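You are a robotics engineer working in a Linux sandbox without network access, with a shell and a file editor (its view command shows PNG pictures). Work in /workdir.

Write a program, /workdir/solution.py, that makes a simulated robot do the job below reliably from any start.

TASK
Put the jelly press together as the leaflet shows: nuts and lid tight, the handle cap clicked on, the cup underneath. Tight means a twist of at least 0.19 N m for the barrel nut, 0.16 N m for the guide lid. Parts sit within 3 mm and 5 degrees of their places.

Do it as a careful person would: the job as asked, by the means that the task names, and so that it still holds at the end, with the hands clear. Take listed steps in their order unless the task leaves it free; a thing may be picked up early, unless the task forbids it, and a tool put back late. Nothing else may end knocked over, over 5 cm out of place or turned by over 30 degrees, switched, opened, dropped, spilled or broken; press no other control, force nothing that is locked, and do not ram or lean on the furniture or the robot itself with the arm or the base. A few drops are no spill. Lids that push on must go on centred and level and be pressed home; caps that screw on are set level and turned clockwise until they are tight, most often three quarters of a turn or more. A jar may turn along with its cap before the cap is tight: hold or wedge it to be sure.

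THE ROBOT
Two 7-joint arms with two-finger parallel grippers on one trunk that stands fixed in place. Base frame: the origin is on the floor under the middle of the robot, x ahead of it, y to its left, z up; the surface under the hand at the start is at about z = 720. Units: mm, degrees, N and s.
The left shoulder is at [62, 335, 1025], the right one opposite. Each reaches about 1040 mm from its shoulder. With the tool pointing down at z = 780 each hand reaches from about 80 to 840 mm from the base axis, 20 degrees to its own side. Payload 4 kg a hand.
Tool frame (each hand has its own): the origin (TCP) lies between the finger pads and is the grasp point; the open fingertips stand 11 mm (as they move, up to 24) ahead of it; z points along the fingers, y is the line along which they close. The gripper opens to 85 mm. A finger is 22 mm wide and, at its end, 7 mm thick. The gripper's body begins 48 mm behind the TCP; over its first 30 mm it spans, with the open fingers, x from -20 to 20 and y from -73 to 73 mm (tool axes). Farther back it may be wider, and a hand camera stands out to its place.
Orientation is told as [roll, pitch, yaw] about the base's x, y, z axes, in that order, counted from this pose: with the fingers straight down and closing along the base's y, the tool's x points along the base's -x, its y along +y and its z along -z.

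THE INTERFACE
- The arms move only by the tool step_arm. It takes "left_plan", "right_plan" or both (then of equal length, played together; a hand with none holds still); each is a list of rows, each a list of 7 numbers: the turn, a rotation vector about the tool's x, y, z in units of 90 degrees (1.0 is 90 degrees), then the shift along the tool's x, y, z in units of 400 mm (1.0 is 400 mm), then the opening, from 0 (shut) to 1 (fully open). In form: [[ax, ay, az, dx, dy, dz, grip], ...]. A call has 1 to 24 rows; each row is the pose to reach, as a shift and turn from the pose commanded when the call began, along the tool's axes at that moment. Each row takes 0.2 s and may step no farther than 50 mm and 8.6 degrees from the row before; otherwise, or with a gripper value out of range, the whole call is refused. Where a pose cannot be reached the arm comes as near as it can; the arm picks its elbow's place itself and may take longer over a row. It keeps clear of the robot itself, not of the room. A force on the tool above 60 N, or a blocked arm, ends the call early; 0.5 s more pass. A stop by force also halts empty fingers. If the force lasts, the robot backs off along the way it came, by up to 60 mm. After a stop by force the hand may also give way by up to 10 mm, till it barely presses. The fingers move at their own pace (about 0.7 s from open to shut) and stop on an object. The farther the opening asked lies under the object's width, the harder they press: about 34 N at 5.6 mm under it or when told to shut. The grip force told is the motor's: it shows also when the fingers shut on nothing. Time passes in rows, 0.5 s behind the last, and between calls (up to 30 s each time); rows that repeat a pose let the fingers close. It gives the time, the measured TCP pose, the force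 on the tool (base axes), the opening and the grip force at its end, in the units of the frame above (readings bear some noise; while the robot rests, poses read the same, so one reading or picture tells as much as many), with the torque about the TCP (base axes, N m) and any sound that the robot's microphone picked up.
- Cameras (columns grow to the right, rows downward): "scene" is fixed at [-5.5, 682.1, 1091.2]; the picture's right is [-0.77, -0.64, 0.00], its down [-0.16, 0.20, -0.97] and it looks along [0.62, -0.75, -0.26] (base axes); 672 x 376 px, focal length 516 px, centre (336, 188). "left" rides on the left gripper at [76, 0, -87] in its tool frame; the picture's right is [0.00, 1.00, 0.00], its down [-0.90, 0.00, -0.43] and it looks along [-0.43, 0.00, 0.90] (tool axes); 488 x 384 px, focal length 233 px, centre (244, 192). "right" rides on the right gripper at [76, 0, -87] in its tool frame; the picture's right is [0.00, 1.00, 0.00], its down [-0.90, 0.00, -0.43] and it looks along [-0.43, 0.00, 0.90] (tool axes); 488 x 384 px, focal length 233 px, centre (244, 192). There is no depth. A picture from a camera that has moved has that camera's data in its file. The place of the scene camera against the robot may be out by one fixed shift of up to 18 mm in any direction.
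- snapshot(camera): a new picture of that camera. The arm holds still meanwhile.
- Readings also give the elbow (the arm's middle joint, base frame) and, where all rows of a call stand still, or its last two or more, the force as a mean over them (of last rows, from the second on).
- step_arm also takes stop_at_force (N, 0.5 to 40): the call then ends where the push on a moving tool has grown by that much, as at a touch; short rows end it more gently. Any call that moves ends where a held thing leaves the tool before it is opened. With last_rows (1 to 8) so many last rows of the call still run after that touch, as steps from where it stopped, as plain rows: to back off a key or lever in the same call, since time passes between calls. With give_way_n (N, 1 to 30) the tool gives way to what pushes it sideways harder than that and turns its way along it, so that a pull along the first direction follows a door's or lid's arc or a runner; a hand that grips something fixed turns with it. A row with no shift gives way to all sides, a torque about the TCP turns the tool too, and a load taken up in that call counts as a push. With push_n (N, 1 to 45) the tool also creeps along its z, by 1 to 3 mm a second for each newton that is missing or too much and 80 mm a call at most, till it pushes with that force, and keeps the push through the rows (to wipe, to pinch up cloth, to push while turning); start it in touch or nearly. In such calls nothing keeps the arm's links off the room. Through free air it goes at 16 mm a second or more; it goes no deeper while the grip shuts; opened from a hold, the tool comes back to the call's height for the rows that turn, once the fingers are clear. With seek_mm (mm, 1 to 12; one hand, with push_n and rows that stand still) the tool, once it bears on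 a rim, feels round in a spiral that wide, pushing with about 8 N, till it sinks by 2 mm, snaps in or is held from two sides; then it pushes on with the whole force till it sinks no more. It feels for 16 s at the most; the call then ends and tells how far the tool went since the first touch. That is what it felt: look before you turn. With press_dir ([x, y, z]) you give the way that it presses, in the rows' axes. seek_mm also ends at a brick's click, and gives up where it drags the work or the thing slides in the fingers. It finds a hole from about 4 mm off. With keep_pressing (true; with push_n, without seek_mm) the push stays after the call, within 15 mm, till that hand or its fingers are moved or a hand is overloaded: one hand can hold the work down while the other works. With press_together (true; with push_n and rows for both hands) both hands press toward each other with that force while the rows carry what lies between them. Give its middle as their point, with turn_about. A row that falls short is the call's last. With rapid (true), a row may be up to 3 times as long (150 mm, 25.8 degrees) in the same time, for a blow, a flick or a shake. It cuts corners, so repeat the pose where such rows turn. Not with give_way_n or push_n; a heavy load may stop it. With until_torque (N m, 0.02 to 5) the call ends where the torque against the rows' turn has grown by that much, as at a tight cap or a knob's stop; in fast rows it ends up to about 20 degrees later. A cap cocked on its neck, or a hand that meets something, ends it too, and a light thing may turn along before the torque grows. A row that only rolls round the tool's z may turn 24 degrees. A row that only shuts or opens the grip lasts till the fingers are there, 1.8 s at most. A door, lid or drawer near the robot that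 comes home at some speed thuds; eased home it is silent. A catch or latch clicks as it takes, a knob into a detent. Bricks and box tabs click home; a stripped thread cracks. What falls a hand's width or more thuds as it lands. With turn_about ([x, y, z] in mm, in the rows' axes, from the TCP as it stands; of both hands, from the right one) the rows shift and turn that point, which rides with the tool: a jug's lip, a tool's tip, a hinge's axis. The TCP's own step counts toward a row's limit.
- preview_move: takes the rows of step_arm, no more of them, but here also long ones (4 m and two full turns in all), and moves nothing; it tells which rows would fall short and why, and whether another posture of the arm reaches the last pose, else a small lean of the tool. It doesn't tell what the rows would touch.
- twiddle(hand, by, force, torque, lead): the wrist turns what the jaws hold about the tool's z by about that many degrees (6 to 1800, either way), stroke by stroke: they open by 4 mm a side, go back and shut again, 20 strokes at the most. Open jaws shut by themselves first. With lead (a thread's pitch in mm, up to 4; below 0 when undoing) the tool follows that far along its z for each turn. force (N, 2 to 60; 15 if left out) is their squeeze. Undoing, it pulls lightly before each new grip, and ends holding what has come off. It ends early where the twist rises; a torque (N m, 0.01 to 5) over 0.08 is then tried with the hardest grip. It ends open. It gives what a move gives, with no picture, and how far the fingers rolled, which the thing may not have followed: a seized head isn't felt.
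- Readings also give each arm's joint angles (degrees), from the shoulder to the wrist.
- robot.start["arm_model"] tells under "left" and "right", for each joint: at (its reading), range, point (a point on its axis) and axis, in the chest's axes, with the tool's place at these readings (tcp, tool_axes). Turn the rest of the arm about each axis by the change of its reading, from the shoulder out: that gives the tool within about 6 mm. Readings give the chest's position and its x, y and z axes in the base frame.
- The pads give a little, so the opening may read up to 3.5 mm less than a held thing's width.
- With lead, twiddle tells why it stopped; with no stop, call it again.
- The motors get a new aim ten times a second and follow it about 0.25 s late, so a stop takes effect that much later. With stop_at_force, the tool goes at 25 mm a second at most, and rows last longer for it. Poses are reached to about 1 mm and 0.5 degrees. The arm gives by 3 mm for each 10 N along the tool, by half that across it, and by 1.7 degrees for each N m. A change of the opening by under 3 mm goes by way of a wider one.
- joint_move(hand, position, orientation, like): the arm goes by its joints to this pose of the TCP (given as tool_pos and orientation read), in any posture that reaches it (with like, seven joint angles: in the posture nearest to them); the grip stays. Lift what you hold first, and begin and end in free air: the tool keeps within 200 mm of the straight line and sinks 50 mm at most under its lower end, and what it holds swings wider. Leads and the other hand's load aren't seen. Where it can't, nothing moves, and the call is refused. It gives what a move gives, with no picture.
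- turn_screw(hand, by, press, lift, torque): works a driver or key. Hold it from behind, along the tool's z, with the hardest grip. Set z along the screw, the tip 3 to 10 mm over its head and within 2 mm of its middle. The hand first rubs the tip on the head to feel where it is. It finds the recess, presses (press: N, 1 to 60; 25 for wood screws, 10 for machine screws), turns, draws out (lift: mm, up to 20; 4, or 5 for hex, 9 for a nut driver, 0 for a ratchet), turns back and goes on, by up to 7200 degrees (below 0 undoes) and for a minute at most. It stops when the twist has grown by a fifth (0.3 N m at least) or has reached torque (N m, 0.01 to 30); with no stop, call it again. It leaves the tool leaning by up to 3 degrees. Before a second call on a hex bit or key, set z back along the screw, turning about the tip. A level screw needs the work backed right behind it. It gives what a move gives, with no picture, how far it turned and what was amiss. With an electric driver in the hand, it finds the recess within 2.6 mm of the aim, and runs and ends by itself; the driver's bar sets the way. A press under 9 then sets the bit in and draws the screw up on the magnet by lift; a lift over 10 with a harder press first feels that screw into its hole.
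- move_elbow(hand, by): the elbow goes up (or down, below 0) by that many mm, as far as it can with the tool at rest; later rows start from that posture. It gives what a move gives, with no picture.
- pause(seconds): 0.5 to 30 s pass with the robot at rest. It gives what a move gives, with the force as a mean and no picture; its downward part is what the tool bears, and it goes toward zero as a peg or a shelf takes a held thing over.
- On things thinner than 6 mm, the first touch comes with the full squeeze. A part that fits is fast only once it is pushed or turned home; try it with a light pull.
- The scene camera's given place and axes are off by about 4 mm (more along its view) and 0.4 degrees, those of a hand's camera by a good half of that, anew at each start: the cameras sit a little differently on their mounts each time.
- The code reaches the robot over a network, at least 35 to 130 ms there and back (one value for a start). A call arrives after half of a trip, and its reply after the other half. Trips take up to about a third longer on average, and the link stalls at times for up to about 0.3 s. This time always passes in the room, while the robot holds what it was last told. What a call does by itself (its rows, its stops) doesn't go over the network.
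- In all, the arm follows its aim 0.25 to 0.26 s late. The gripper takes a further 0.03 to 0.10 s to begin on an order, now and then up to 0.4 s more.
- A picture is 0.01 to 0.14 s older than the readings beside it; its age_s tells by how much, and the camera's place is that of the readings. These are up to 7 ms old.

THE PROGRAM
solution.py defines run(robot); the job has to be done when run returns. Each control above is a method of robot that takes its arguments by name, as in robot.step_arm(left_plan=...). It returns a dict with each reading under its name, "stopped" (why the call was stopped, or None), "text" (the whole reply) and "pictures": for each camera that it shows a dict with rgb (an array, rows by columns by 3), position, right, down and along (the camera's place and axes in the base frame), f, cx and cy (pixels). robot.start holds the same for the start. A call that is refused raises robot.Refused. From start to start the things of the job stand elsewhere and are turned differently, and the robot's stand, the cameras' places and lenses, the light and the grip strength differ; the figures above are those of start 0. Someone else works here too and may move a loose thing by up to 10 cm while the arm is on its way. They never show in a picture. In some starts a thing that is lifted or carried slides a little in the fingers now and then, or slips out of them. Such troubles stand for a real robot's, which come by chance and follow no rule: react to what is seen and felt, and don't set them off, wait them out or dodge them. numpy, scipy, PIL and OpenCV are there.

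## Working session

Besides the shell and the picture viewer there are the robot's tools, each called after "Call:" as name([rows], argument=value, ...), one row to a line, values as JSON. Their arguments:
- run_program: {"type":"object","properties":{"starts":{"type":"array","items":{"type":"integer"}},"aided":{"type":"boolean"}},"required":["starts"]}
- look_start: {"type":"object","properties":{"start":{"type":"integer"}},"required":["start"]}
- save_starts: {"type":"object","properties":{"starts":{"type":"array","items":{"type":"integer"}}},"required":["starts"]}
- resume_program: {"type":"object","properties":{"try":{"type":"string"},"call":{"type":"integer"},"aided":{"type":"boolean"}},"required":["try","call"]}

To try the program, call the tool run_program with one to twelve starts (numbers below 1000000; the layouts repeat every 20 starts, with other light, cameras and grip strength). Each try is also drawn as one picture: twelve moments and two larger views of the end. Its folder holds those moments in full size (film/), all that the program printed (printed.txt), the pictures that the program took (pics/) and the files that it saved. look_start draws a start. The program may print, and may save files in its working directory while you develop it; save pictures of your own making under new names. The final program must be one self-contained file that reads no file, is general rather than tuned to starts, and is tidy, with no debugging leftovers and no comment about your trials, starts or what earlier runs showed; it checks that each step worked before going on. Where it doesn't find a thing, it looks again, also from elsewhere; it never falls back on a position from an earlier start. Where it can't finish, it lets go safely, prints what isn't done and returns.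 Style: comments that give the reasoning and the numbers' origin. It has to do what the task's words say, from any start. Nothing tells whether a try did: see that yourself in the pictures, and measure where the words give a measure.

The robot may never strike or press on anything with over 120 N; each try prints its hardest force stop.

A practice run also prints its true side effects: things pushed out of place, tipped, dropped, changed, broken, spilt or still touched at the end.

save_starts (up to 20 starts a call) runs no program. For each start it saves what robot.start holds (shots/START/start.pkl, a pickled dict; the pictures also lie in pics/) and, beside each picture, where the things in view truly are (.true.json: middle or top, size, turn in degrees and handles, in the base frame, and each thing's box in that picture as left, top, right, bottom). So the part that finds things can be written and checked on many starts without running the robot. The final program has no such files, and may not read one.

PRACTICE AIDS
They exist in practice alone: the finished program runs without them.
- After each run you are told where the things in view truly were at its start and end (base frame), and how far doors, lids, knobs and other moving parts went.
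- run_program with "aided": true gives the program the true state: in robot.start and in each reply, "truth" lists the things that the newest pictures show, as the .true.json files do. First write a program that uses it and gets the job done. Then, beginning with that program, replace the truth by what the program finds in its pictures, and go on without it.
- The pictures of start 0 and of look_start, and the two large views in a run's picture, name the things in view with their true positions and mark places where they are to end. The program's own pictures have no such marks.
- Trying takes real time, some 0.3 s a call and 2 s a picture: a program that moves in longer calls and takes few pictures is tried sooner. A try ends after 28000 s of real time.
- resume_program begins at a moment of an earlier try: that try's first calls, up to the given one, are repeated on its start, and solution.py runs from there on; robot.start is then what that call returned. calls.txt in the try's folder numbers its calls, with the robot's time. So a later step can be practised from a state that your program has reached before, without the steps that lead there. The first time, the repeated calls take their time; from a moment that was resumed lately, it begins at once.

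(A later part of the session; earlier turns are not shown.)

```bash
cd /workdir && cat src/g_scene.py src/z_debug.py src/x_drop.py
```

```text
# ---------------------------------------------------------------- what stands where

def check(stopped, doing):
    if stopped:
        raise Trouble(f'{doing}: {stopped}')


class Scene:
    """What is known to stand where, and the looking and the free moves that go with it."""

    def __init__(self, robot):
        self.link = Link(robot)
        self.arms = [Arm(self.link, 'left'), Arm(self.link, 'right')]
        self.busy = None                # the arm at work; the other one is parked
        self.stand, self.loose, self.built = None, [], []
        self.room = self.likely_room = Heights()
        self.first_spots = None         # where the things stood when they were first seen
        self.palette = None
        self.surveyed = False           # whether the stand's place can be relied on
        self.doubt = None               # a spot where a part went missing or something went wrong

    def things(self, but=None):
        return [thing for thing in [self.stand, *self.loose, *self.built] if thing and thing is not but]

    def missing(self):
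        kinds = [step.kind for step in STEPS]
        for thing in self.loose + self.built:
            kinds.remove(thing.kind)
        return kinds

    def look(self, arm):
        reply = self.link.call('snapshot', camera=arm.side)
        keep(self, arm, reply)  #D
        return View(reply['pictures'][arm.side], arm)

    def way_to(self, arm, goal, opening):
        """Empty fingers pass over the tallest loose part wherever it stands, since somebody may move it."""
        floor = max([70.0] + [SHAPES[step.kind].high[2] for step in STEPS[len(self.built):]]) + 25
        return arm.route(arm.aim, goal, hand_points(opening), Heights(self.likely_room, self.things()), floor)

    def travel(self, arm, goal, opening=FULL_OPEN):
        """Takes an empty hand to the goal, or as far down toward it as there is room."""
        check(arm.follow(self.way_to(arm, goal, opening), opening), 'on the way')

    def park(self, arm):
        """Above the leaflet's top, out of the other arm's way, and so far out that the upper arm still leans ahead."""
        goal = tool_pose((440, 480 * arm.sign, 1080), -90 * arm.sign)
        if arm.twisted:
            self.travel(arm, arm.within_reach(arm.aim.at_height(goal.p[2])))
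            arm.untwist(goal)
        if norm(arm.pose.p - goal.p) > 30:
            self.travel(arm, goal)

    def use(self, arm):
        self.park(self.arms[arm is self.arms[0]])
        if arm.twisted:
            self.park(arm)
        self.busy = arm

    def arm_for(self, spot):
        """The arm at work if it reaches high over the spot with ease, else the nearer one."""
        pose = tool_pose((*spot[:2], TABLE_Z + 250), 0)
        return min(self.arms, key=lambda arm: max(arm.stretch(pose), 695) - 0.1 * (arm is self.busy))

    def overview(self, arm):
        """Two views from 350 mm above the table, which cover what the arm reaches on its side."""
        self.use(arm)
        views = []
        for x, y, yaw in ((390, 130, 15), (570, 175, 25)):
            self.travel(arm, tool_pose((x, 50 + arm.sign * y, 1070), arm.sign * yaw))
            views.append(self.look(arm))
        return views

    def look_round(self, arm, centre, sides=4, along=None):
        """Views of a spot from all sides, at changing heights and leans so that they also tell the camera's error.
        Given a direction to look along, they are taken from lower down and farther out."""
        self.use(arm)
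        views, bearing = [], arm.bearing(tool_pose(centre, 0))
        first, stations = 180 / sides, ((30, 230, -12), (30, 190, 10), (30, 230, 10), (30, 190, -12))
        if along is not None:
            first, stations = np.clip(arm.sign * (along - bearing) % 90, 15, 75), [(95, centre[2] - TABLE_Z + 100, -10)] * 4
        for k, (out, height, pitch) in enumerate(stations[:sides]):
            yaw = bearing + arm.sign * (first + k * 360 / sides)
            goal = tool_pose(upright(*centre[:2], TABLE_Z, yaw).out((-out, 0, height)), yaw, pitch)
            for _ in range(3):      # drawn toward the shoulder, it may have to rise again
                goal = arm.within_reach(goal.at_height(self.way_to(arm, goal, FULL_OPEN)[-1].p[2]))
            arm.follow(self.way_to(arm, goal, FULL_OPEN), FULL_OPEN)       # a view from short of the goal will do too
            views.append(self.look(arm))
        return views

    def survey(self):
        """Finds the stand from above, then looks round it with both hands for the parts and for the room."""
        left, right = self.arms
        self.surveyed = False
        views = self.overview(left) + self.overview(right)
        found = Overhead(views, TABLE_Z, (520, 50), 360).candidates('stand', 4)
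        for stand in found:
            fit(stand, views, reaches=(8, 6, 4, 3, 2))
        stand = max(found, key=lambda stand: match(stand, views))
        note('stand', [round(match(s, views), 2) for s in found], stand.pose.p, stand.pose.yaw)  #D
        self.move_stand(stand)
        views += self.look_round(right, stand.pose.p) + self.look_round(left, stand.pose.p)
        stand = Thing('stand', stand.pose)
        fit(stand, views, self.built, reaches=(6, 4, 3, 2, 1.5), calibrate=self.arms)
        note('stand', round(match(stand, views, self.built), 2), off_truth(stand), [a.mount.round(2) for a in self.arms])  #D
        if match(stand, views, self.built) < 0.4:
            raise Trouble('the stand was not found')
        self.move_stand(stand)
        if self.palette is None:
            self.find_first(views)
            self.room, self.likely_room = map_room(views, self.things())
        self.surveyed = True
        return views

    def move_stand(self, stand):
        """The stand isn't fixed to the table; what is built on it goes along."""
        for thing in self.built:
            thing.pose = stand.pose @ self.stand.pose.inv() @ thing.pose
        self.stand = stand

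    def check_stand(self, views, held=()):
        """A single view gives the stand to about 1.2 mm, so only a greater shift of a stud is taken as a move."""
        stand, others = Thing('stand', self.stand.pose), [*held, *self.built, *self.loose]
        fit(stand, views, others, reaches=(6, 4, 3, 2, 1.5))
        studs = [(-STUD_X, 0, 0), (STUD_X, 0, 0)]
        shift = np.linalg.norm(stand.pose.out(studs) - self.stand.pose.out(studs), axis=1).max()
        note('  stand', round(match(stand, views, others), 2), round(shift, 1), off_truth(stand), 'was', off_truth(self.stand))  #D
        if match(stand, views, others) < 0.4:
            self.surveyed = False
            raise Trouble('the stand is no longer where it was')
        if shift > 2:
            self.move_stand(stand)

    def accept(self, scored):
        """Takes the best of the scored poses as those of the missing parts."""
        for score, thing in sorted(scored, key=lambda pair: -pair[0]):
            if score > 0.3 and thing.kind in self.missing() and not any(map(thing.overlaps, self.things())):
                self.loose.append(thing)
                note('found', thing.kind, round(score, 2), thing.pose.p.round(), 'axis', thing.pose.R[:, 2].round(2), off_truth(thing), 'next', [(round(s, 2), t.pose.R[:, 2].round(1).tolist()) for s, t in sorted(scored, key=lambda pair: -pair[0]) if t.kind == thing.kind and t.pose.R[:, 2] @ thing.pose.R[:, 2] < 0.7][:1])  #D

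    def find_first(self, views):
        """At first, everything stands upright on the table; this is also when the parts' colours are learnt."""
        overhead = Overhead(views, TABLE_Z, self.stand.pose.p, 380, behind=[self.stand])
        guesses = [thing for kind in sorted(set(self.missing())) for thing in overhead.candidates(kind, 5)]
        for thing in guesses:
            fit(thing, views, [self.stand], reaches=(4, 2.5, 1.5))
        self.accept([(match(thing, views, [self.stand]), thing) for thing in guesses])
        self.first_spots = np.array([thing.middle for thing in self.things()])
        self.palette = Palette(views, self.things())

    def score(self, thing, views):
        """Edges count most, colours weed out look-alikes, and in doubt a part is taken as still upright."""
        known = self.things()
        if any(map(thing.overlaps, known)):
            return 0.0
        score = match(thing, views, known) * math.sqrt(self.palette.likeness(thing, views, known)) + 0.03 * (not thing.fallen)
        return score + (pierced_end_down(thing, views) if thing.kind == 'basket' and score > 0.3 else 0)

    def find_again(self, views, centre, half):
        """A missing part may have been moved, or have fallen any way up onto the table or onto the stand."""
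        known, scored = self.things(), []
        for kind in sorted(set(self.missing())):
            weights, rests = [self.palette.near(kind, view) for view in views], []
            for level, around, reach in ((0, centre, half), (BASE_TOP, self.stand.pose.p, 90), (PLATE_TOP, self.stand.pose.p, 90)):
                overhead = Overhead(views, TABLE_Z + level, around, reach, weights=weights)
                for thing in itertools.chain(*(overhead.candidates(kind, 3, *rest) for rest in ((0, 0), *FALLEN[kind]))):
                    if self.palette.likeness(thing, views, known) > 0.2:
                        fit(thing, views, known, reaches=(4, 2.5, 1.5))
                        rests.append((self.score(thing, views), thing))
            for _, rest in sorted(rests, key=lambda pair: -pair[0])[:4]:
                # It may also lean on something. The bar's roll is left to the pads, which set it square.
                leaning = Thing(kind, rest.pose)
                fit(leaning, views, known, (8, 8, 8, 15 * (kind != 'bar'), 15, 15), rest.pose.R, (5, 4, 3, 2, 1.5, 1.5))
                scored.append((self.score(leaning, views) - 0.06, leaning))
            scored += rests
        self.accept(scored)

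    def look_close(self, part):
        """Finds a part anew in four low views, two of them along its axis."""
        x, y, _ = part.pose.R[:, 2]
        views = self.look_round(self.arm_for(part.middle), part.middle, along=math.degrees(math.atan2(y, x)))
        self.loose.remove(part)
        self.check_loose(views)
        self.find_again(views, part.middle, 110)

    def lose(self, part):
        self.loose.remove(part)
        self.doubt = part.pose.p

    def still_there(self, part, view, limit):
        """Fits a loose part anew in a view; if it is not there, it is struck off the known things."""
        seen = Thing(part.kind, part.pose)
        if part.fallen and len(view.outline(seen, self.things(part))[0]) < len(part.shape.points) / 4:
            return note('  out of sight')      # a hand that leans far has it out of sight
        fit(seen, [view], self.things(part), reaches=(5, 3, 2, 1.5))
        score = match(seen, [view], self.things(part))
        note('  sees', part.kind, round(score, 2), (seen.pose.p - part.pose.p).round(1), off_truth(seen))  #D
        if score < 0.25 or norm(seen.pose.p - part.pose.p) > limit:
            self.lose(part)
            raise Trouble(f'the {part.kind} is no longer where it was')
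        part.pose = seen.pose

    def check_loose(self, views, but=None):
        """Strikes off the loose parts whose places are in plain sight and do not show them."""
        for part in [part for part in self.loose if part is not but]:
            seen, others = Thing(part.kind, part.pose), self.things(part)
            if sum(len(view.outline(seen, others)[0]) for view in views) > 30:
                fit(seen, views, others, reaches=(3, 2))
                if match(seen, views, others) < 0.22:
                    note('  gone', part.kind, round(match(seen, views, others), 2), off_truth(part))  #D
                    self.lose(part)


# dev only
import pickle, traceback, re
DEV = {'truth': {}, 'views': [], 'log': None}
KIND = {'press stand': 'stand', 'catch cup': 'cup', 'press barrel': 'barrel', 'pierced basket': 'basket', 'plunger': 'plunger', 'handle bar': 'bar', 'barrel nut': 'nut', 'guide lid': 'lid', 'handle cap': 'cap'}
def begin(job):
    DEV['job'] = job; DEV['log'] = open('log.txt', 'w', buffering=1); np.set_printoptions(suppress=True, linewidth=250)
def note(*a):
    if DEV['log']: print('%5.0f' % DEV['job'].link.last['time'], *a, file=DEV['log'])
def keep(job, arm, reply):
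    T = reply.get('truth') or []
    for k in set(t['name'] for t in T):
        new = [t for t in T if t['name'] == k]
        old = [t for t in DEV['truth'].get(k, []) if all(norm(np.subtract(t['centre'], n['centre'])) > 8 for n in new)]
        DEV['truth'][k] = new + (old[:3] if k == 'barrel nut' else [])
    DEV['views'].append(dict(side=arm.side, p=arm.pose.p, R=arm.pose.R, width=arm.width, camera_at=arm.camera_at, mount=arm.mount.copy(), truth=T, time=job.link.last['time'],
                             things=[(t.kind, t.pose.p, t.pose.R) for t in job.things()]))
    note('   pic', len(DEV['views']) - 1)
def off_truth(thing):
    T = [t for k, v in DEV['truth'].items() if KIND.get(k) == thing.kind for t in v]
    if not T: return ''
    own = {'stand': (0, 10, 59.5), 'cup': (0, -26.7, 21), 'barrel': (0, 0, 30), 'nut': (0, 0, 8), 'basket': (0, 0, 33.5), 'plunger': (0, 0, 64.5), 'lid': (0, 0, 16), 'bar': (0, 0, 7), 'cap': (0, 0, 8)}[thing.kind]
    c = thing.pose.out(own); t = min(T, key=lambda t: norm(c - t['centre']))
    r = REPEATS.get(thing.kind)
    return 'err%s' % (c - t['centre']).round(1) + (' yaw%.1f' % ((thing.pose.yaw - t['yaw'] + r / 2) % r - r / 2) if r else '') + (' tilt%s' % t['tilt'] if t['tilt'] else '')
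def finish(job):
    note('END', len(job.built), traceback.format_exc() if sys.exc_info()[0] else '')
    pickle.dump(DEV['views'], open('views.pkl', 'wb'))
import sys


# dev only: drops parts on purpose and records how they lie
def drop_on_way(job, plan, dice, lowest=50):
    arm = plan.arm
    route = job.carrying_way(plan, arm.aim)
    poses = [arm.within_reach(pose, REACH[1] + 5) for pose in arm.path(arm.aim, route[0], 22)] + route[1:]
    fine, at = [], arm.aim
    for pose in poses:
        n = max(1, math.ceil(max(norm(pose.p - at.p) / 48, at.angle_to(pose) / 8.4)))
        fine += [blend(at, pose, (k + 1) / n) for k in range(n)]; at = pose
    high = [k for k, pose in enumerate(fine) if (pose @ plan.in_hand).p[2] > TABLE_Z + lowest] or [len(fine) - 1]
    k = min(int(dice.choice(high)) - 1, len(fine) - 1); k = max(k, 0)
    first = max(0, k - 12)
    if first: arm.play(fine[:first])
    rest = (fine[k:k + 4] + [fine[-1]] * 4)[:4]
    rows = arm.rows(fine[first:k], 0) + arm.rows(rest, min(85, plan.hold.width + 8))
    reply = job.link.call('step_arm', **{arm.side + '_plan': rows})
    arm.aim = arm.pose; arm.opening = min(85, plan.hold.width + 8)
    arm.grip(0)
    note('DROP', plan.part.kind, k, 'of', len(fine), 'from', job.stand.pose.into((fine[min(k + 1, len(fine) - 1)] @ plan.in_hand).p).round())


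def run(robot):
    job = Job(robot); begin(job)
    dice = np.random.default_rng(int(abs(robot.start['left_tool_pos'][0] * 10 + robot.start['right_wrist_force'][0] * 1000 + robot.start['left_wrist_force'][1] * 100)))
    k0 = int(dice.choice([0, 0, 0, 1, 3, 3, 3, 4, 5, 6]))
    cases = []
    try:
        job.survey()
        job.missing = lambda: []
        job.carrying_way = lambda plan, start, heights=None: plan.arm.route(start, plan.tool(plan.way[0]), plan.body(), heights or Heights(job.likely_room, job.things(plan.part)), 20, low=True)
        for k, step in enumerate(STEPS):
            for attempt in range(2):
                try:
                    if k < k0:
                        job.put(step); job.built[-1].pose = step.place(job.stand.pose, step.rests); break
                    parts = [p for p in job.loose if p.kind == step.kind]
                    if not parts: break
                    part = parts[0]
                    plan = job.plan(part, job.offers(part, step))
                    if not plan: break
                    job.pick(plan); drop_on_way(job, plan, dice); job.under_way = None
                    spot = plan.held.pose.p; i0 = len(DEV['views'])
                    job.look_round(job.arm_for(spot), spot, 3)
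                    def truth():
                        T = [t for v in DEV['views'][i0:] for t in v['truth'] if KIND.get(t['name']) == step.kind]
                        T = [t for t in T if all(norm(o.middle - t['centre']) > 10 for o in job.things() if o.kind == step.kind) and all(norm(np.subtract(c['truth']['centre'], t['centre'])) > 10 for c in cases if c['truth'] and c['kind'] == step.kind)]
                        return T[-1] if T else None
                    if not truth(): job.overview(job.arms[0]); job.overview(job.arms[1])
                    t = truth(); i1 = len(DEV['views'])
                    if t and t['centre'][2] > 700:
                        c = np.array(t['centre'])
                        box = Thing('junk', upright(*c[:2], TABLE_Z), Shape(('rod', 0, 0, max(t['size']) / 2, 0, t['foot_top_z'][1] - TABLE_Z)))
                        job.room, job.likely_room = Heights(job.room, [box]), Heights(job.likely_room, [box])
                        job.look_round(job.arm_for(c), c, 4); t = truth()
                    cases.append(dict(kind=step.kind, step=k, spot=spot, views=(i0, i1, len(DEV['views'])), truth=t))
                    note('LIES', step.kind, t and (job.stand.pose.into(t['centre']).round(), t['tilt'], np.subtract(t['foot_top_z'], 720)))
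                    break
                except Trouble as trouble:
                    note('TROUBLE', trouble)
                    try:
                        job.let_go(); del job.missing
                        spot = job.doubt if job.doubt is not None else job.stand.pose.p
                        job.missing = lambda: [step.kind] if not [p for p in job.loose if p.kind == step.kind] else []
                        job.find(job.look_round(job.arm_for(spot), spot, 3), spot, 170)
                    except Trouble as trouble: note('TROUBLE', trouble)
                    job.missing = lambda: []
    finally:
        pickle.dump(cases, open('cases.pkl', 'wb')); finish(job)
```

```bash
cd /workdir && sed -n 1,260p src/h_job.py
```

```text
# ---------------------------------------------------------------- planning how to move a part

SET_DOWN = 10.0     # a way onto the table ends this high, since a part may have sunk in the fingers


class Plan:
    def __init__(self, arm, part, hold, way):
        self.arm, self.part, self.hold = arm, part, hold
        self.in_hand = hold.tool.inv()      # the part's pose in the tool frame
        self.way = way                      # its poses from above its place to where it is lowered
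        self.trail = []                     # those that it has passed, by which the hand can get out again

    def tool(self, pose):
        """The tool's pose that puts the part at this one."""
        return pose @ self.in_hand.inv()

    @property
    def held(self):
        return Thing(self.part.kind, self.arm.pose @ self.in_hand)

    @property
    def in_fingers(self):
        return self.arm.opening < 1 and abs(self.arm.width - self.hold.width) < 2.7

    def body(self):
        return np.vstack([hand_points(self.hold.width), self.in_hand.out(self.part.shape.points)])


class Planner(Scene):
    """An offer is a list of holds on a part together with the ways that it may be brought in them."""

    def __init__(self, robot):
        super().__init__(robot)
        self.failed = []        # arms and grasps that went wrong: others are preferred to their like

    def options(self, part, offers):
        """All plans among the offers that the arms reach, the best first."""
        maps = [Heights(room, self.things(part)) for room in (self.room, self.likely_room)]
        for heights in maps:        # the holds themselves keep the fingers off what the part rests on
            heights.grid[heights.grid < part.pose.out(part.shape.points)[:, 2].min()] = 0
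        top = part.pose.out(part.shape.points[::4])
        top = self.stand.pose.into(top[top[:, 2] > part.middle[2]])
        options = []
        for holds, ways in filter(all, offers):
            grasps = [part.pose @ hold.tool for hold in holds]
            sure, likely = (heights.clearance(grasps, hand_points(holds[0].opening)) for heights in maps)
            for hold, grasp, room, likely_room in zip(holds, grasps, sure, likely):
                arms = [arm for arm in self.arms if room >= 2 and arm.reaches(grasp)]
                if not arms:
                    continue
                # Room round the hand counts most, then sight of the part, an easy posture and a short way.
                hidden = self.stand.shape.hides(top, self.stand.pose.into(grasp.out(CAMERA_AT))).mean()
                cost = hold.cost + 40 / room + (14 - likely_room) / 7 + 5 * hidden
                for arm, way in itertools.product(arms, ways):
                    tools = [grasp] + [pose @ hold.tool for pose in way]
                    if all(map(arm.reaches, tools)):
                        tried = sum(3 for other, pose in self.failed
                                    if other is arm and norm(pose.p - grasp.p) < 30 and pose.angle_to(grasp) < 40)
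                        rolling = np.abs(np.diff([arm.roll] + [arm.roll_at(tool) for tool in tools])).sum() / 300
                        length = (norm(arm.aim.p - grasp.p) + norm(grasp.p - tools[1].p)) / 600 + norm(way[-1].p - way[0].p) / 40
                        options.append((cost + tried + max(map(arm.strain, tools)) + rolling + length, Plan(arm, part, hold, way)))
        return [plan for _, plan in sorted(options, key=lambda option: option[0])]

    def carrying_way(self, plan, start, heights=None):
        """Low, so that a part that slips doesn't fall far, but over any part whose place isn't known."""
        heights = heights or Heights(self.likely_room, self.things(plan.part))
        unknown = self.missing()
        if plan.part not in self.loose:
            unknown.remove(plan.part.kind)
        floor = 20 + max([0] + [SHAPES[kind].high[2] for kind in unknown])
        return plan.arm.route(start, plan.tool(plan.way[0]), plan.body(), heights, floor, low=True)

    def plan(self, part, offers, onto_table=False):
        """The best option whose whole way is in reach, or None. The robot is asked twice at most about a hold and arm."""
        heights, asked = Heights(self.likely_room, self.things(part)), []
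        for plan in self.options(part, offers)[:1500]:
            arm, grasp, opening = plan.arm, plan.tool(part.pose), plan.hold.opening
            if asked.count((arm, plan.hold)) == 2:
                continue
            if onto_table and heights.clearance([plan.tool(plan.way[0].raised(-SET_DOWN))], hand_points(opening)) < 10:
                continue
            legs = [[grasp] + self.carrying_way(plan, grasp, heights), [plan.tool(pose) for pose in plan.way]]
            if all(map(arm.reaches, legs[0])):
                asked.append((arm, plan.hold))
                if arm.reaches(self.way_to(arm, grasp, opening)[-1]):
                    self.use(arm)
                    if arm.previews(self.way_to(arm, grasp, opening), *legs):
                        return plan
            if len(asked) == 40:
                break
        return None

    def spare_ways(self, part, R):
        """Ways onto the roomiest spots between where the things stood at first, which are surely on the table."""
        heights = Heights(self.likely_room, self.things(part))
        inside = np.zeros(heights.grid.shape, np.uint8)
        cv2.fillConvexPoly(inside, cv2.convexHull(heights.cells(self.first_spots).astype(np.int32)), 1)
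        room = cv2.distanceTransform(np.uint8(heights.grid == 0), cv2.DIST_L2, 5) * inside
        places = []
        for _ in range(6):
            row, column = np.unravel_index(np.argmax(room), room.shape)
            cv2.circle(room, (int(column), int(row)), 20, 0, -1)
            spot = Heights.CORNER + Heights.CELL * np.array([column, row])
            places += [resting(part.kind, about('z', yaw) @ R, *spot) for yaw in range(0, 360, 30)]
        return [[pose.raised(SET_DOWN)] for pose, room in zip(places, heights.clearance(places, part.shape.points)) if room > 12]

    def offers(self, part, step):
        """An upright part goes to its place; a fallen one is first turned and set down on the table."""
        if not part.fallen:
            return [(upright_holds(part.kind), step.ways(self.stand.pose))]
        return [(holds, self.spare_ways(part, R)) for holds, R in (fallen_holds(part, up) for up in next_ups(part))]

    def plan_room(self, part, offers):
        """A plan to move a part that no hand can take on from where it is, or else the neighbour in its way."""
        fewer = [(holds, ways[::1 + len(ways) // 5]) for holds, ways in offers[:2]]

        def helps(moved, way):
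            stood, moved.pose = moved.pose, way[0].raised(-SET_DOWN)
            options = self.options(part, fewer)
            moved.pose = stood
            return bool(options)

        for moved in sorted(self.loose, key=lambda other: other.gap(part.pose.out(part.shape.points)).min())[:4]:
            holds = fallen_holds(moved, next_ups(moved)[0], False)[0] if moved.fallen else upright_holds(moved.kind, False)
            plan = self.plan(moved, [(holds, [way for way in self.spare_ways(moved, moved.pose.R) if helps(moved, way)])], True)
            if plan:
                note('aside', moved.kind, plan.arm.side, plan.way[0].p.round(), round(plan.way[0].yaw))  #D
                return plan
        raise Trouble(f'no arm can bring the {part.kind} to its place')


# ---------------------------------------------------------------- handling a part

class Handler(Planner):
    def __init__(self, robot):
        super().__init__(robot)
        self.under_way = None       # the plan that is being carried out

    def pick(self, plan):
        """Looks from above and again with the fingers round the part, then shuts them."""
        arm, part = plan.arm, plan.part
        note(part.kind, arm.side, 'at', part.pose.p.round(), 'yaw', round(plan.tool(part.pose).yaw), 'to', round(plan.tool(plan.way[0]).yaw), 'pitch', round(math.degrees(math.asin(plan.tool(part.pose).R[2, 0]))), arm.reading('joint angles'))  #D
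        self.under_way = plan
        self.travel(arm, plan.tool(part.pose), plan.hold.opening)
        self.still_there(part, self.look(arm), 8)
        grasp = plan.tool(part.pose)
        check(arm.move(grasp.at_height(arm.aim.p[2])) or arm.move(grasp, 10, stop_at_force=5), f'reaching for the {part.kind}')
        arm.settle(grasp)
        view = self.look(arm)
        self.still_there(part, view, 4)
        plan.in_hand.p[::2] = arm.pose.into(part.pose.p)[::2]       # sideways, the pads centre it
        arm.grip(0)
        note('  grip', arm.width, arm.reading('grasp_force'), plan.in_hand.p.round(1))  #D
        self.check_loose([view], but=part)
        self.loose.remove(part)
        if not plan.in_fingers:
            raise Trouble(f'the fingers read {arm.width:.0f} mm on the {part.kind}')

    def carry(self, plan):
        check(plan.arm.follow(self.carrying_way(plan, plan.arm.aim)), f'carrying the {plan.part.kind}')
        if not plan.in_fingers:
            raise Trouble(f'the {plan.part.kind} has left the fingers')

    def check_hold(self, plan):
        """Between flat pads a part can sink and tilt by its weight, and a round one can roll; a picture tells."""
        arm, kind = plan.arm, plan.part.kind
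        view, held = self.look(arm), plan.held
        across = arm.pose.R[:, 1]
        axes = np.array([np.cross(across, held.pose.R[:, 2]), across, held.pose.R[:, 2]]).T
        reaches, turn = (8, 6, 4, 3, 2, 1.5), 3 if kind == 'barrel' else 0
        if turn:
            fit(held, [view], freedom=(0, 0, 0, 0, 0, turn), axes=axes, reaches=reaches)
        slid = Thing(kind, held.pose)
        fit(slid, [view], freedom=(0, 0, 6, 0, 4, turn), axes=axes, reaches=reaches)
        note('  hold', round(match(held, [view]), 2), round(match(slid, [view]), 2), 'shift', ((slid.pose.p - held.pose.p) @ axes).round(1), 'turn', (Rot.from_matrix(slid.pose.R @ held.pose.R.T).as_rotvec(degrees=True) @ axes).round(1), 'true', off_truth(held), 'slid', off_truth(slid))  #D
        # The fit itself is good to about 1.5 mm, and a part does not rise in the fingers.
        if match(slid, [view]) > match(held, [view]) + 0.08 and slid.middle[2] < held.middle[2] - 1:
            held = slid
        plan.in_hand = arm.pose.inv() @ held.pose
        return view

    def approach(self, plan):
        arm, doing = plan.arm, f'bringing the {plan.part.kind} to its place'
        check(arm.move(plan.tool(plan.way[0]).at_height(arm.aim.p[2])), doing)
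        for pose in plan.way:
            check(arm.move(plan.tool(pose), 4, stop_at_force=4), doing)
            arm.settle(plan.tool(pose))
            plan.trail.append(pose)

    def lower(self, plan, depth):
        """Lowers the part at 10 mm a second until it touches; tells how far above the depth it then is."""
        stopped = plan.arm.move(plan.tool(plan.way[-1].at_height(depth - 2)), 2, stop_at_force=4)
        short = plan.held.pose.p[2] - depth
        note('  lowered', plan.part.kind, 'short', round(short, 1), 'xy', (plan.held.pose.p - plan.way[-1].p)[:2].round(1), plan.arm.reading('wrist_force'), (stopped or '')[:70])  #D
        if not plan.in_fingers:
            raise Trouble(f'the {plan.part.kind} has left the fingers')
        return short

    def release(self, plan):
        """Opens, rises off the part and goes back out the way it came."""
        arm = plan.arm
        arm.grip(plan.hold.opening)
        self.under_way = None
        check(arm.move(arm.aim.raised(24), 8), 'letting go')
        if len(plan.way) > 1 and plan.trail:
            check(arm.move(plan.tool(plan.trail[0]).at_height(arm.aim.p[2]), 20), 'letting go')

    def set_down(self, plan):
        """Sets the held part on the table at the end of its way."""
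        self.carry(plan)
        self.approach(plan)
        place = plan.way[-1].raised(-SET_DOWN)
        self.lower(plan, place.p[2])
        plan.part.pose = place
        self.loose.append(plan.part)
        self.release(plan)

    def let_go(self):
        """After a trouble: a part that is still held goes back to where it was taken from."""
        plan, self.under_way = self.under_way, None
        if plan is None:
            if self.busy and self.busy.opening < 1:
                self.busy.grip(min(FULL_OPEN, self.busy.width + 10))
            return
        self.failed.append((plan.arm, plan.tool(plan.part.pose)))
        self.doubt = blend(plan.held.pose, plan.part.pose, 0.4).p       # a loss is noticed some way after it
        if plan.arm.opening < 1 and plan.arm.width > 3 and not plan.in_fingers:
            # Still held, but by another of its widths, so it has slid by up to a pad's length.
            plan.in_hand = plan.arm.pose.inv() @ plan.held.pose.raised(-38)
            plan.hold = Hold(plan.in_hand.inv(), plan.arm.width)
        if plan.in_fingers:
            try:
                for pose in reversed(plan.trail):
                    check(plan.arm.move(plan.tool(pose), 8), f'drawing the {plan.part.kind} back')
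                plan.way, plan.trail = [plan.part.pose.raised(SET_DOWN)], []
                return self.set_down(plan)
            except Trouble as trouble:
                print(trouble)
        if plan.in_fingers:
            plan.arm.move(plan.arm.aim.at_height(TABLE_Z), 4, stop_at_force=3)
        if plan.arm.opening < 1:
            self.release(plan)


# ---------------------------------------------------------------- the job

class Job(Handler):
    def __init__(self, robot):
        super().__init__(robot)
        self.done = 0           # how many of the steps are finished
        self.turns = 0.0        # how far the part of the present step has been screwed down

    def seated(self, step, views):
        """The step's part if the views show it in its place, else None."""
        others, best = self.things(), None
        for height, yaw in itertools.product({step.seat, step.rests or step.seat}, range(0, 180, 15) if step.kind == 'bar' else [0]):
            seen = Thing(step.kind, step.place(self.stand.pose, height) @ upright(0, 0, 0, yaw))
            fit(seen, views, others, freedom=(0.3, 0.3, 0.3, 0, 0, 10), reaches=(4, 2.5, 1.5))
```

```bash
cd /workdir && sed -n 260,490p src/h_job.py
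```

```text
            fit(seen, views, others, freedom=(0.3, 0.3, 0.3, 0, 0, 10), reaches=(4, 2.5, 1.5))
            score = match(seen, views, others)
            best = max(best or (score, seen), (score, seen), key=lambda pair: pair[0])
        likeness = self.palette.likeness(best[1], views, others)
        note('  seated', step.kind, round(best[0], 2), 'like', round(likeness, 2), round(wrap(best[1].pose.yaw - self.stand.pose.yaw), 1), off_truth(best[1]))  #D
        return best[1] if best[0] > 0.3 and likeness > 0.3 else None

    def take_stock(self):
        """Looks round where a part went missing, then round the stand, then over the whole table."""
        spot, self.doubt = self.doubt, None
        if self.surveyed and spot is not None:
            self.sort_out(self.look_round(self.arm_for(spot), spot, 3), spot, 200)
        if not self.surveyed or self.missing():
            self.sort_out(self.survey(), self.stand.pose.p, 380)

    def sort_out(self, views, centre, half):
        """Finds the missing parts; the one for the present step may have dropped right into its place."""
        step = STEPS[self.done]
        self.check_loose(views)
        if len(self.built) == self.done and step.kind in self.missing():
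            self.built += filter(None, [self.seated(step, views)])
        known = len(self.loose)
        self.find_again(views, centre, half)
        for part in self.loose[known:]:
            if part in self.loose:
                self.look_close(part)

    def insert(self, plan, step):
        arm, kind = plan.arm, step.kind
        view, stood = self.check_hold(plan), self.stand.pose
        if kind != 'cup':       # which is held too far out for the stand to be in sight
            self.check_stand([view], [plan.held])
            plan.way = [self.stand.pose @ stood.inv() @ pose for pose in plan.way]
        self.approach(plan)
        depth = TABLE_Z + (step.rests or step.seat)
        if kind == 'basket':
            tips = plan.in_hand.into(hand_points(plan.hold.width))[:, 2].min()
            depth = max(depth, TABLE_Z + step.entry + 3 - tips)
        # A part that is caught stands 7.5 mm too high or more. One that is only wedged goes in when the hand
        # pushes and gives way sideways; one that is on a rim has to feel for its hole.
        self.lower(plan, depth)
        for how in ({'give_way_n': 1}, {'seek_mm': 4}, {'give_way_n': 1}, None):
            short = plan.held.pose.p[2] - depth
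            if short < 5:
                break
            if how is None:
                raise Trouble(f'the {kind} stays {short:.0f} mm above its seat')
            arm.press(7, **how)
            note('  pushed', round(plan.held.pose.p[2] - depth, 1))  #D
        if kind == 'cup':
            self.slide_home(plan)
            self.lower(plan, depth)

    def slide_home(self, plan):
        """Slides the cup back between the rails, just off the base, until it touches the stop. The arm gives
        about 2 mm by then, so a touch before that is the base's friction and calls for more lift."""
        arm, back = plan.arm, self.stand.pose.R[:, 1]
        for lift in (2.5, 1.5):
            arm.move(arm.pose.raised(lift))
            arm.move(arm.aim.shifted((5 - self.stand.pose.into(plan.held.pose.p)[1]) * back), 0.6, stop_at_force=2.5)
            note('  home', self.stand.pose.into(plan.held.pose.p).round(1), arm.reading('wrist_force'))  #D
            if self.stand.pose.into(plan.held.pose.p)[1] > 0.5:
                break
        plan.way[-1] = plan.held.pose.shifted(-0.6 * back)

    def put(self, step):
        """Brings the step's part from the table to its place and looks that it is there."""
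        for _ in range(7):
            parts = [part for part in self.loose if part.kind == step.kind]
            if not parts:
                raise Trouble(f'the {step.kind} cannot be found')
            part = min(parts, key=lambda part: norm(part.pose.p - step.place(self.stand.pose).p))
            offers = self.offers(part, step)
            plan = self.plan(part, offers, part.fallen)
            if plan and not part.fallen:
                break
            plan = plan or self.plan_room(part, offers)
            fallen = plan.part.fallen
            self.pick(plan)
            self.set_down(plan)
            if fallen:
                self.look_close(plan.part)
        else:
            raise Trouble(f'no arm can bring the {part.kind} to its place')
        self.pick(plan)
        self.carry(plan)
        self.link.heard, self.turns = '', 0.0
        self.insert(plan, step)
        self.built.append(Thing(step.kind, step.place(self.stand.pose, step.rests)))
        self.release(plan)
        self.travel(plan.arm, plan.arm.aim.raised(30), plan.hold.opening)
        placed = self.built.pop()
        if not self.seated(step, [self.look(plan.arm)]):
            raise Trouble(f'the {step.kind} does not show in its place')
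        self.built.append(placed)

    def come_over(self, spot, opening):
        """Brings an empty hand above a spot on the press; gives the arm, and its upright pose at a height there."""
        arm = self.arm_for(spot)
        self.use(arm)

        def over(height):
            return tool_pose((*spot[:2], TABLE_Z + height), arm.aim.yaw)

        self.travel(arm, over(0).at_height(spot[2]), opening)
        return arm, over

    def screw(self, step):
        """Runs the part down its thread in strokes of the wrist and tightens it to 0.3 N m."""
        grip, needed = GRIPS[step.kind], (step.rests - step.seat) / step.thread
        opening = grip.width + 10
        # The nut's knurl stays between the pads all the way down; over the lid the palm keeps 2 mm off the rod.
        lowest = step.seat + 29.5 if step.kind == 'nut' else 160.6
        arm, over = self.come_over(step.place(self.stand.pose).p, opening)
        for _ in range(round(2 * needed) + 4):
            if arm.roll > -60:
                check(arm.spin(-min(300, arm.roll + 160), 0), 'turning back')
            stroke = min(300, 175 - arm.roll)
            start = over(lowest + step.thread * stroke / 360)
            check(arm.move(start.at_height(arm.aim.p[2])) or arm.move(start, 4, stop_at_force=5), f'taking the {step.kind} again')
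            arm.settle(start)
            arm.grip(0)
            if abs(arm.width - grip.width) > 3:
                raise Trouble(f'the fingers read {arm.width:.0f} mm on the {step.kind}')
            roll, yaw = arm.roll, arm.pose.yaw
            stopped = arm.spin(stroke, step.thread, until_torque=0.08)
            self.turns += (stroke - (stroke - yaw + arm.pose.yaw + 20) % 360 + 20) / 360
            note('  stroke', round(stroke), round(roll), round(arm.roll), round(self.turns, 2), arm.width, arm.reading('wrist_force'), (stopped or '')[:70], self.link.last.get(arm.side + " joints allow a turn about the tool's z of"))  #D
            tight = stopped and 'torque asked' in arm.twiddle(60, step.thread, torque=0.3)
            if tight and self.turns < needed - 0.4:
                # Tight too soon, so it sits askew on its thread: it is undone and let settle.
                arm.twiddle(-360 * (self.turns + 0.4), -step.thread)
                tight, self.turns = False, 0.0
            arm.grip(opening)
            if tight:
                return
        raise Trouble(f'the {step.kind} is not tight on its seat after {self.turns:.1f} turns')

    def click(self, step):
        """Presses the cap with the shut fingertips, a little harder each time, until it is heard to take."""
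        arm, over = self.come_over(step.place(self.stand.pose).p, 0)
        touch = step.rests + SHAPES['cap'].high[2] + tips_ahead(0)
        check(arm.move(over(touch + 4), 4, stop_at_force=4), 'coming down on the cap')
        arm.settle(over(touch + 4))
        arm.move(over(touch - 2), 1, stop_at_force=3)
        note('  touch', round(arm.pose.p[2] - TABLE_Z - touch, 1))  #D
        for force in (15, 22, 30):
            arm.press(force)
            if 'snap' in self.link.heard or 'click' in self.link.heard:
                return check(arm.move(arm.aim.raised(20), 8), 'letting go')
        raise Trouble('the cap did not click')

    def square_bar(self, bar, skew):
        """Takes the bar beside the cap and turns it about the rod until it lies along the studs."""
        grip = GRIPS['bar']
        arm = self.arm_for(bar.pose.p)
        self.use(arm)
        grasp = min((bar.pose @ grip.tool((28, 0), yaw, 0) for yaw in grip.yaws), key=lambda pose: abs(arm.roll_at(pose)))
        self.travel(arm, grasp, grip.width + 13)
        check(arm.move(grasp, 4, stop_at_force=4), 'reaching for the bar')
        arm.grip(0)
        turned = [bar.pose @ upright(0, 0, 0, -turn) @ bar.pose.inv() @ grasp for turn in np.linspace(0, skew, 2 + round(abs(skew) / 3))]
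        check(arm.play(turned), 'turning the bar')
        arm.grip(grip.width + 13)

    def inspect(self):
        """Looks at the finished press from all sides."""
        views = self.look_round(self.arm_for(self.stand.pose.p), self.stand.pose.p)
        self.check_stand(views)
        built = self.built
        for k, step in enumerate(STEPS):
            self.built = built[:k] + built[k + 1:]
            seen = self.seated(step, views)
            self.built = built
            skew = wrap(2 * (seen.pose.yaw - self.stand.pose.yaw)) / 2 if seen else 0
            if step.kind == 'bar' and abs(skew) > 2.5:
                self.square_bar(seen, skew)
                return False
        return True

    def go_on(self):
        """Does what is next; tells whether the job is finished."""
        if self.done == len(STEPS):
            return self.inspect()
        step = STEPS[self.done]
        if not self.surveyed or self.doubt is not None or self.missing():
            self.take_stock()
        if len(self.built) == self.done:
            self.put(step)
        if step.thread:
            self.screw(step)
        if step.kind == 'cap':
            self.click(step)
        self.built[-1].pose = step.place(self.stand.pose)
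        self.done += 1
        return False

    def work(self):
        """Each step has six tries; after a trouble the hand lets go safely and the robot looks again."""
        tries = 0
        while tries < 6:
            done = self.done
            try:
                self.let_go()
                if self.go_on():
                    return True
            except Trouble as trouble:
                print(trouble)
                note('TROUBLE', trouble, [(a.side, a.pose.p, a.width) for a in self.arms])  #D
            tries = tries + 1 if self.done == done else 0
            self.surveyed &= tries != 3
        return False


def run(robot):
    job = Job(robot)
    begin(job)  #D
    try:
        finished = job.work()
    finally:
        finish(job)  #D
    job.let_go()
    for arm in job.arms:
        job.park(arm)
    print('The press is put together.' if finished else 'Not done: ' + ', '.join(step.kind for step in STEPS[job.done:]))
```

```bash
cd /workdir && cat /tmp/v.py; cat tools/runviews.py tools/dev.py tools/sub.py; ls runs | tail -40; grep -h "seated" runs/020_start*/log.txt | awk '{print $3}' | sort | uniq -c; tail -32 runs/020_start11/log.txt
```

```text
import sys; sys.path.insert(0,'/workdir/tools')
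from runviews import *
for s in (34,1,3,7,16,26,30,11,2,13):
    r=Run(f'020_start{s}'); n=len(r.V); V=[r.view(i) for i in range(n-4,n)]; th=r.things(n-1); stand=S.Thing('stand',th[0].pose); built=th[1:]
    S.fit(stand,V,built,reaches=(3,2,1.5))
    cup=S.Thing('cup',stand.pose@S.upright(0,0,14)); S.fit(cup,V,[stand]+built[:-1],reaches=(4,3,2,1.5,1.5))
    T={t['name']:t for v in r.V[-4:] for t in v['truth']}; st=S.things([T['press stand']])[0]; c=S.things([T['catch cup']])[0]
    p=S.Palette([r.view(i) for i in range(12)],r.things(12))
    print(s,'seen',stand.pose.into(cup.pose.p)[:2].round(1),round(S.wrap(cup.pose.yaw-stand.pose.yaw),1),'true',st.pose.into(c.pose.p)[:2].round(1),round(S.wrap(c.pose.yaw-st.pose.yaw),1),
      ' '.join('%s %.2f/%.2f'%(b.kind[:4],S.match(b,V,th),p.likeness(b,V,th)) for b in built))
    # single views after placing
    out=[]
    for i,l in r.marks('seated')[:9]:
        k=l.split()[2]; step=S.STEPS[len(r.things(i))-1-len([t for t in r.things(i)[1:] if t.pose.p[2]<725])]
        t=S.Thing(k,step.place(r.things(i)[0].pose,step.rests)); out.append('%s %s/%.2f'%(k[:4],l.split()[3],p.likeness(t,[r.view(i)],r.things(i))))
    print('      ',' '.join(out))
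import sys; sys.path.insert(0,'/workdir/tools')
from dev import *
OWN={'stand': (0, 10, 59.5), 'cup': (0, -26.7, 21), 'barrel': (0, 0, 30), 'nut': (0, 0, 8), 'basket': (0, 0, 33.5), 'plunger': (0, 0, 64.5), 'lid': (0, 0, 16), 'bar': (0, 0, 7), 'cap': (0, 0, 8)}
class Run:
    def __init__(s,d):
        s.d=d if d.startswith('/') else '/workdir/runs/'+d; s.V=pickle.load(open(s.d+'/views.pkl','rb')); s.fs=[f for f in sorted(glob.glob(s.d+'/pics/*.png')) if '/000_' not in f]
        s.log=open(s.d+'/log.txt').read().splitlines()
    def view(s,i):
        r=s.V[i]; a=FakeArm(r['side']); a.mount=r['mount'].copy() if r['mount'].any() else [q for q in s.V if q['side']==r['side']][-1]['mount'].copy(); a.camera_at=r['camera_at']
        return view(s.fs[i],a,r['width'],S.Pose(r['p'],r['R']))
    def things(s,i): return [S.Thing(k,S.Pose(p,R)) for k,p,R in s.V[i]['things']]
    def err(s,i,th):
        T=[t for t in s.V[i]['truth'] if KIND.get(t['name'])==th.kind]
        if not T: return np.full(3,np.nan),None
        c=th.pose.out(OWN[th.kind]); t=min(T,key=lambda t:S.norm(c-t['centre'])); return c-t['centre'],t
    def marks(s,word):
        out=[];i=None
        for l in s.log:
            m=re.search(r' pic (\d+)',l)
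            if m: i=int(m.group(1))
            elif word in l: out.append((i,l))
        return out
import sys,glob,json,pickle,re,time,types
import numpy as np, cv2
from PIL import Image
np.set_printoptions(suppress=True,linewidth=200)
def load(parts='abcdefghijz'):
    m=types.ModuleType('sol'); sys.modules['sol']=m; src=''.join(open(f).read() for f in sorted(glob.glob('/workdir/src/*.py')) if f.split('/')[-1][0] in parts)
    exec(compile(src,'sol','exec'),m.__dict__); return m
S=load()
class FakeArm:
    def __init__(s,side): s.side=side; s.mount=np.zeros(6); s.camera_at=np.array([75.7,0,-87.4]); s.width=85.; s.pose=None
NOM=S.Pose((75.6,0,-87.3),np.array([[0,1,0],[-.9028,0,-.43],[-.43,0,.9028]]).T)
def pic(f):
    j=json.load(open(f[:-4]+'.json')); j['rgb']=np.array(Image.open(f).convert('RGB')); return j
def view(f,arm,width=85.,tool=None):
    j=pic(f); cam=S.Pose(j['position'],S.Rot.from_matrix(np.array([j['right'],j['down'],j['along']]).T).as_matrix())
    arm.pose=tool or cam@NOM.inv(); arm.width=width; v=S.View(j,arm); v.name=f.split('/')[-1]; return v
KIND={'press stand':'stand','catch cup':'cup','press barrel':'barrel','pierced basket':'basket','plunger':'plunger','handle bar':'bar','barrel nut':'nut','guide lid':'lid','handle cap':'cap'}
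def things(truth):
    out=[]
    for t in truth:
        if t['name'] in KIND:
            k=KIND[t['name']]; P=S.upright(*t['centre'][:2],t['foot_top_z'][0],t['yaw'])
            P=S.Pose(P.out({'stand':(0,-10,0),'cup':(0,26.7,0)}.get(k,(0,0,0))),P.R)
            if not any(o.kind==k and S.norm(o.pose.p-P.p)<5 for o in out): out.append(S.Thing(k,P))
    return out
def survey(s,run='011'):
    d=f'/workdir/runs/{run}_start{s}'; arms={k:FakeArm(k) for k in('left','right')}
    L=[l for l in open(d+'/log.txt') if l.startswith(('far','near','ring'))]
    fs=[f for f in sorted(glob.glob(d+'/pics/*.png')) if '000_' not in f]; V=[]
    for l,f in zip(L,fs):
        a=[np.array(x.split(),float) for x in re.findall(r'\[(.*?)\]',l)]
        V.append(view(f,arms[l.split()[1]],tool=S.Pose(a[0],S.Rot.from_euler('xyz',a[1],degrees=True).as_matrix()@S.TOOL_DOWN)))
    return V,arms,pickle.load(open(d+'/truth.pkl','rb'))
STARTS=[0,1,3,5,9,11,12,13,14,16,18,19]
def draw(v,ths,sc=2,crop=None,others=None,mask=False,size=None):
    uvs=[v.outline(t,ths if others is None else others)[1] for t in ths]; uv=np.vstack(uvs)
    lo,hi=np.array([0,0]),np.array([488,384])
    if crop and len(uv): lo=np.maximum(uv.min(0)-crop,0).astype(int);hi=np.minimum(uv.max(0)+crop,hi).astype(int)
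    if size: sc=size/max(hi-lo)
    im=(255*(v.rgb/255.)**.7)
    if mask: im[...,2]+=(1-v.free)*70
    im=cv2.resize(im.clip(0,255).astype('u1')[lo[1]:hi[1],lo[0]:hi[0]],None,fx=sc,fy=sc,interpolation=cv2.INTER_CUBIC)
    for p in (uv-lo+.5)*sc-.5: cv2.circle(im,(int(round(p[0])),int(round(p[1]))),1,(255,0,255),-1)
    return np.ascontiguousarray(im[::-1,::-1])
def sheet(ims,cols,f='/workdir/view/a.png'):
    w=max(i.shape[1] for i in ims);h=max(i.shape[0] for i in ims)
    W=np.zeros((h*((len(ims)+cols-1)//cols),w*cols,3),np.uint8)
    for k,i in enumerate(ims): W[k//cols*h:k//cols*h+i.shape[0],k%cols*w:k%cols*w+i.shape[1]]=i
    Image.fromarray(W).save(f)
def sub(p,*pairs):
    p='/workdir/src/'+p; s=open(p).read()
    for a,b in pairs:
        assert s.count(a)==1,(p,a,s.count(a)); s=s.replace(a,b)
    open(p,'w').write(s)
016_start7
016_start9
017_start5
018_start22
018_start24
018_start25
018_start26
018_start27
018_start28
018_start30
018_start31
018_start33
018_start34
018_start35
018_start37
019_start24
020_start0
020_start1
020_start11
020_start13
020_start16
020_start2
020_start26
020_start28
020_start3
020_start30
020_start34
020_start7
021_start0
021_start1
021_start12
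021_start14
021_start18
021_start19
021_start2
021_start3
021_start4
021_start5
021_start7
021_start9
     20 bar
     21 barrel
     21 basket
     20 cap
     20 cup
     20 lid
     42 nut
     23 plunger
  742   seated cap 0.52 -0.0 err[-0.2 -0.1  1. ]
  751   touch -1.2
  754 press 15 {} [-1.5  1.5 15.3] None {'stopped': None, 'time': 753.8}
  755 SHORT [573.5  97.6 967. ] [574.  98. 978.] 1 [ 12.7  40.2 -23.2  66.   15.2  76.6  50.3] []
  763 cup right at [421. -18. 720.] yaw 123 to 0 pitch -14 [ 12.1  16.   46.   85.7 -11.6  83.3 -55.8]
  771    pic 44
  771   sees cup 0.59 [-0.5  0.8  0. ] err[-0.7  0.   0. ] yaw-0.2
  777    pic 45
  777   sees cup 0.63 [-0.7 -0.4  0. ] err[-1.4 -0.3  0. ] yaw-0.1
  778   grip 13.8 35.5 [-61.1   0.   69.2]
  787    pic 46
  787   hold 0.52 0.5 shift [ 0.4 -0.   1.2] turn [-0.  -1.1  0. ] true err[ 0.8 -0.5 -0.2] yaw-0.2 slid err[ 0.9 -0.5  0.5] yaw-0.2
  806   lowered cup short 0.3 xy [0.2 0.4] [ 0.  -0.6  2.7] 
  809   home stopped in row 6 (right hand): the force on the tool changed by as much as was asked; the commanded pose now lies on the row's line, as far along as the tool got [ 0.  -1.5 14.4] [-0.3  0.4  0.4]
  810   lowered cup short 0.4 xy [0.6 0.5] [ 0.3 -0.2  3. ] 
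  816    pic 47
  816   seated cup 0.54 -0.5 err[3.1 0.1 0.1] yaw-0.4
  834    pic 48
  839    pic 49
  843    pic 50
  847    pic 51
  847   stand 0.65 0.3 err[-0.1 -0.2  0.5] yaw-0.1 was err[-0.2 -0.2  0.5] yaw0.1
  847   seated barrel 0.43 -0.2 err[0.7 0.8 0.2] yaw-0.1
  847   seated nut 0.52 -0.0 err[-0.1 -0.2  0.1]
  847   seated nut 0.59 -0.0 err[-0.1 -0.2  0.2]
  847   seated basket 0.0 0.0 err[ 0.8 -0.2  0. ]
  847   seated plunger 0.37 -0.0 err[-0.2  0.8  0. ]
  847   seated lid 0.66 -0.1 err[0.5 0.2 0.2]
  847   seated bar 0.68 -0.2 err[ 0.3 -0.1  0.2] yaw-0.1 tilt2
  847   seated cap 0.62 -0.0 err[-0.2  0.6  1.1]
  847   seated cup 0.51 -0.4 err[ 3.   0.  -0.1] yaw-0.4
  847 END 9 
```

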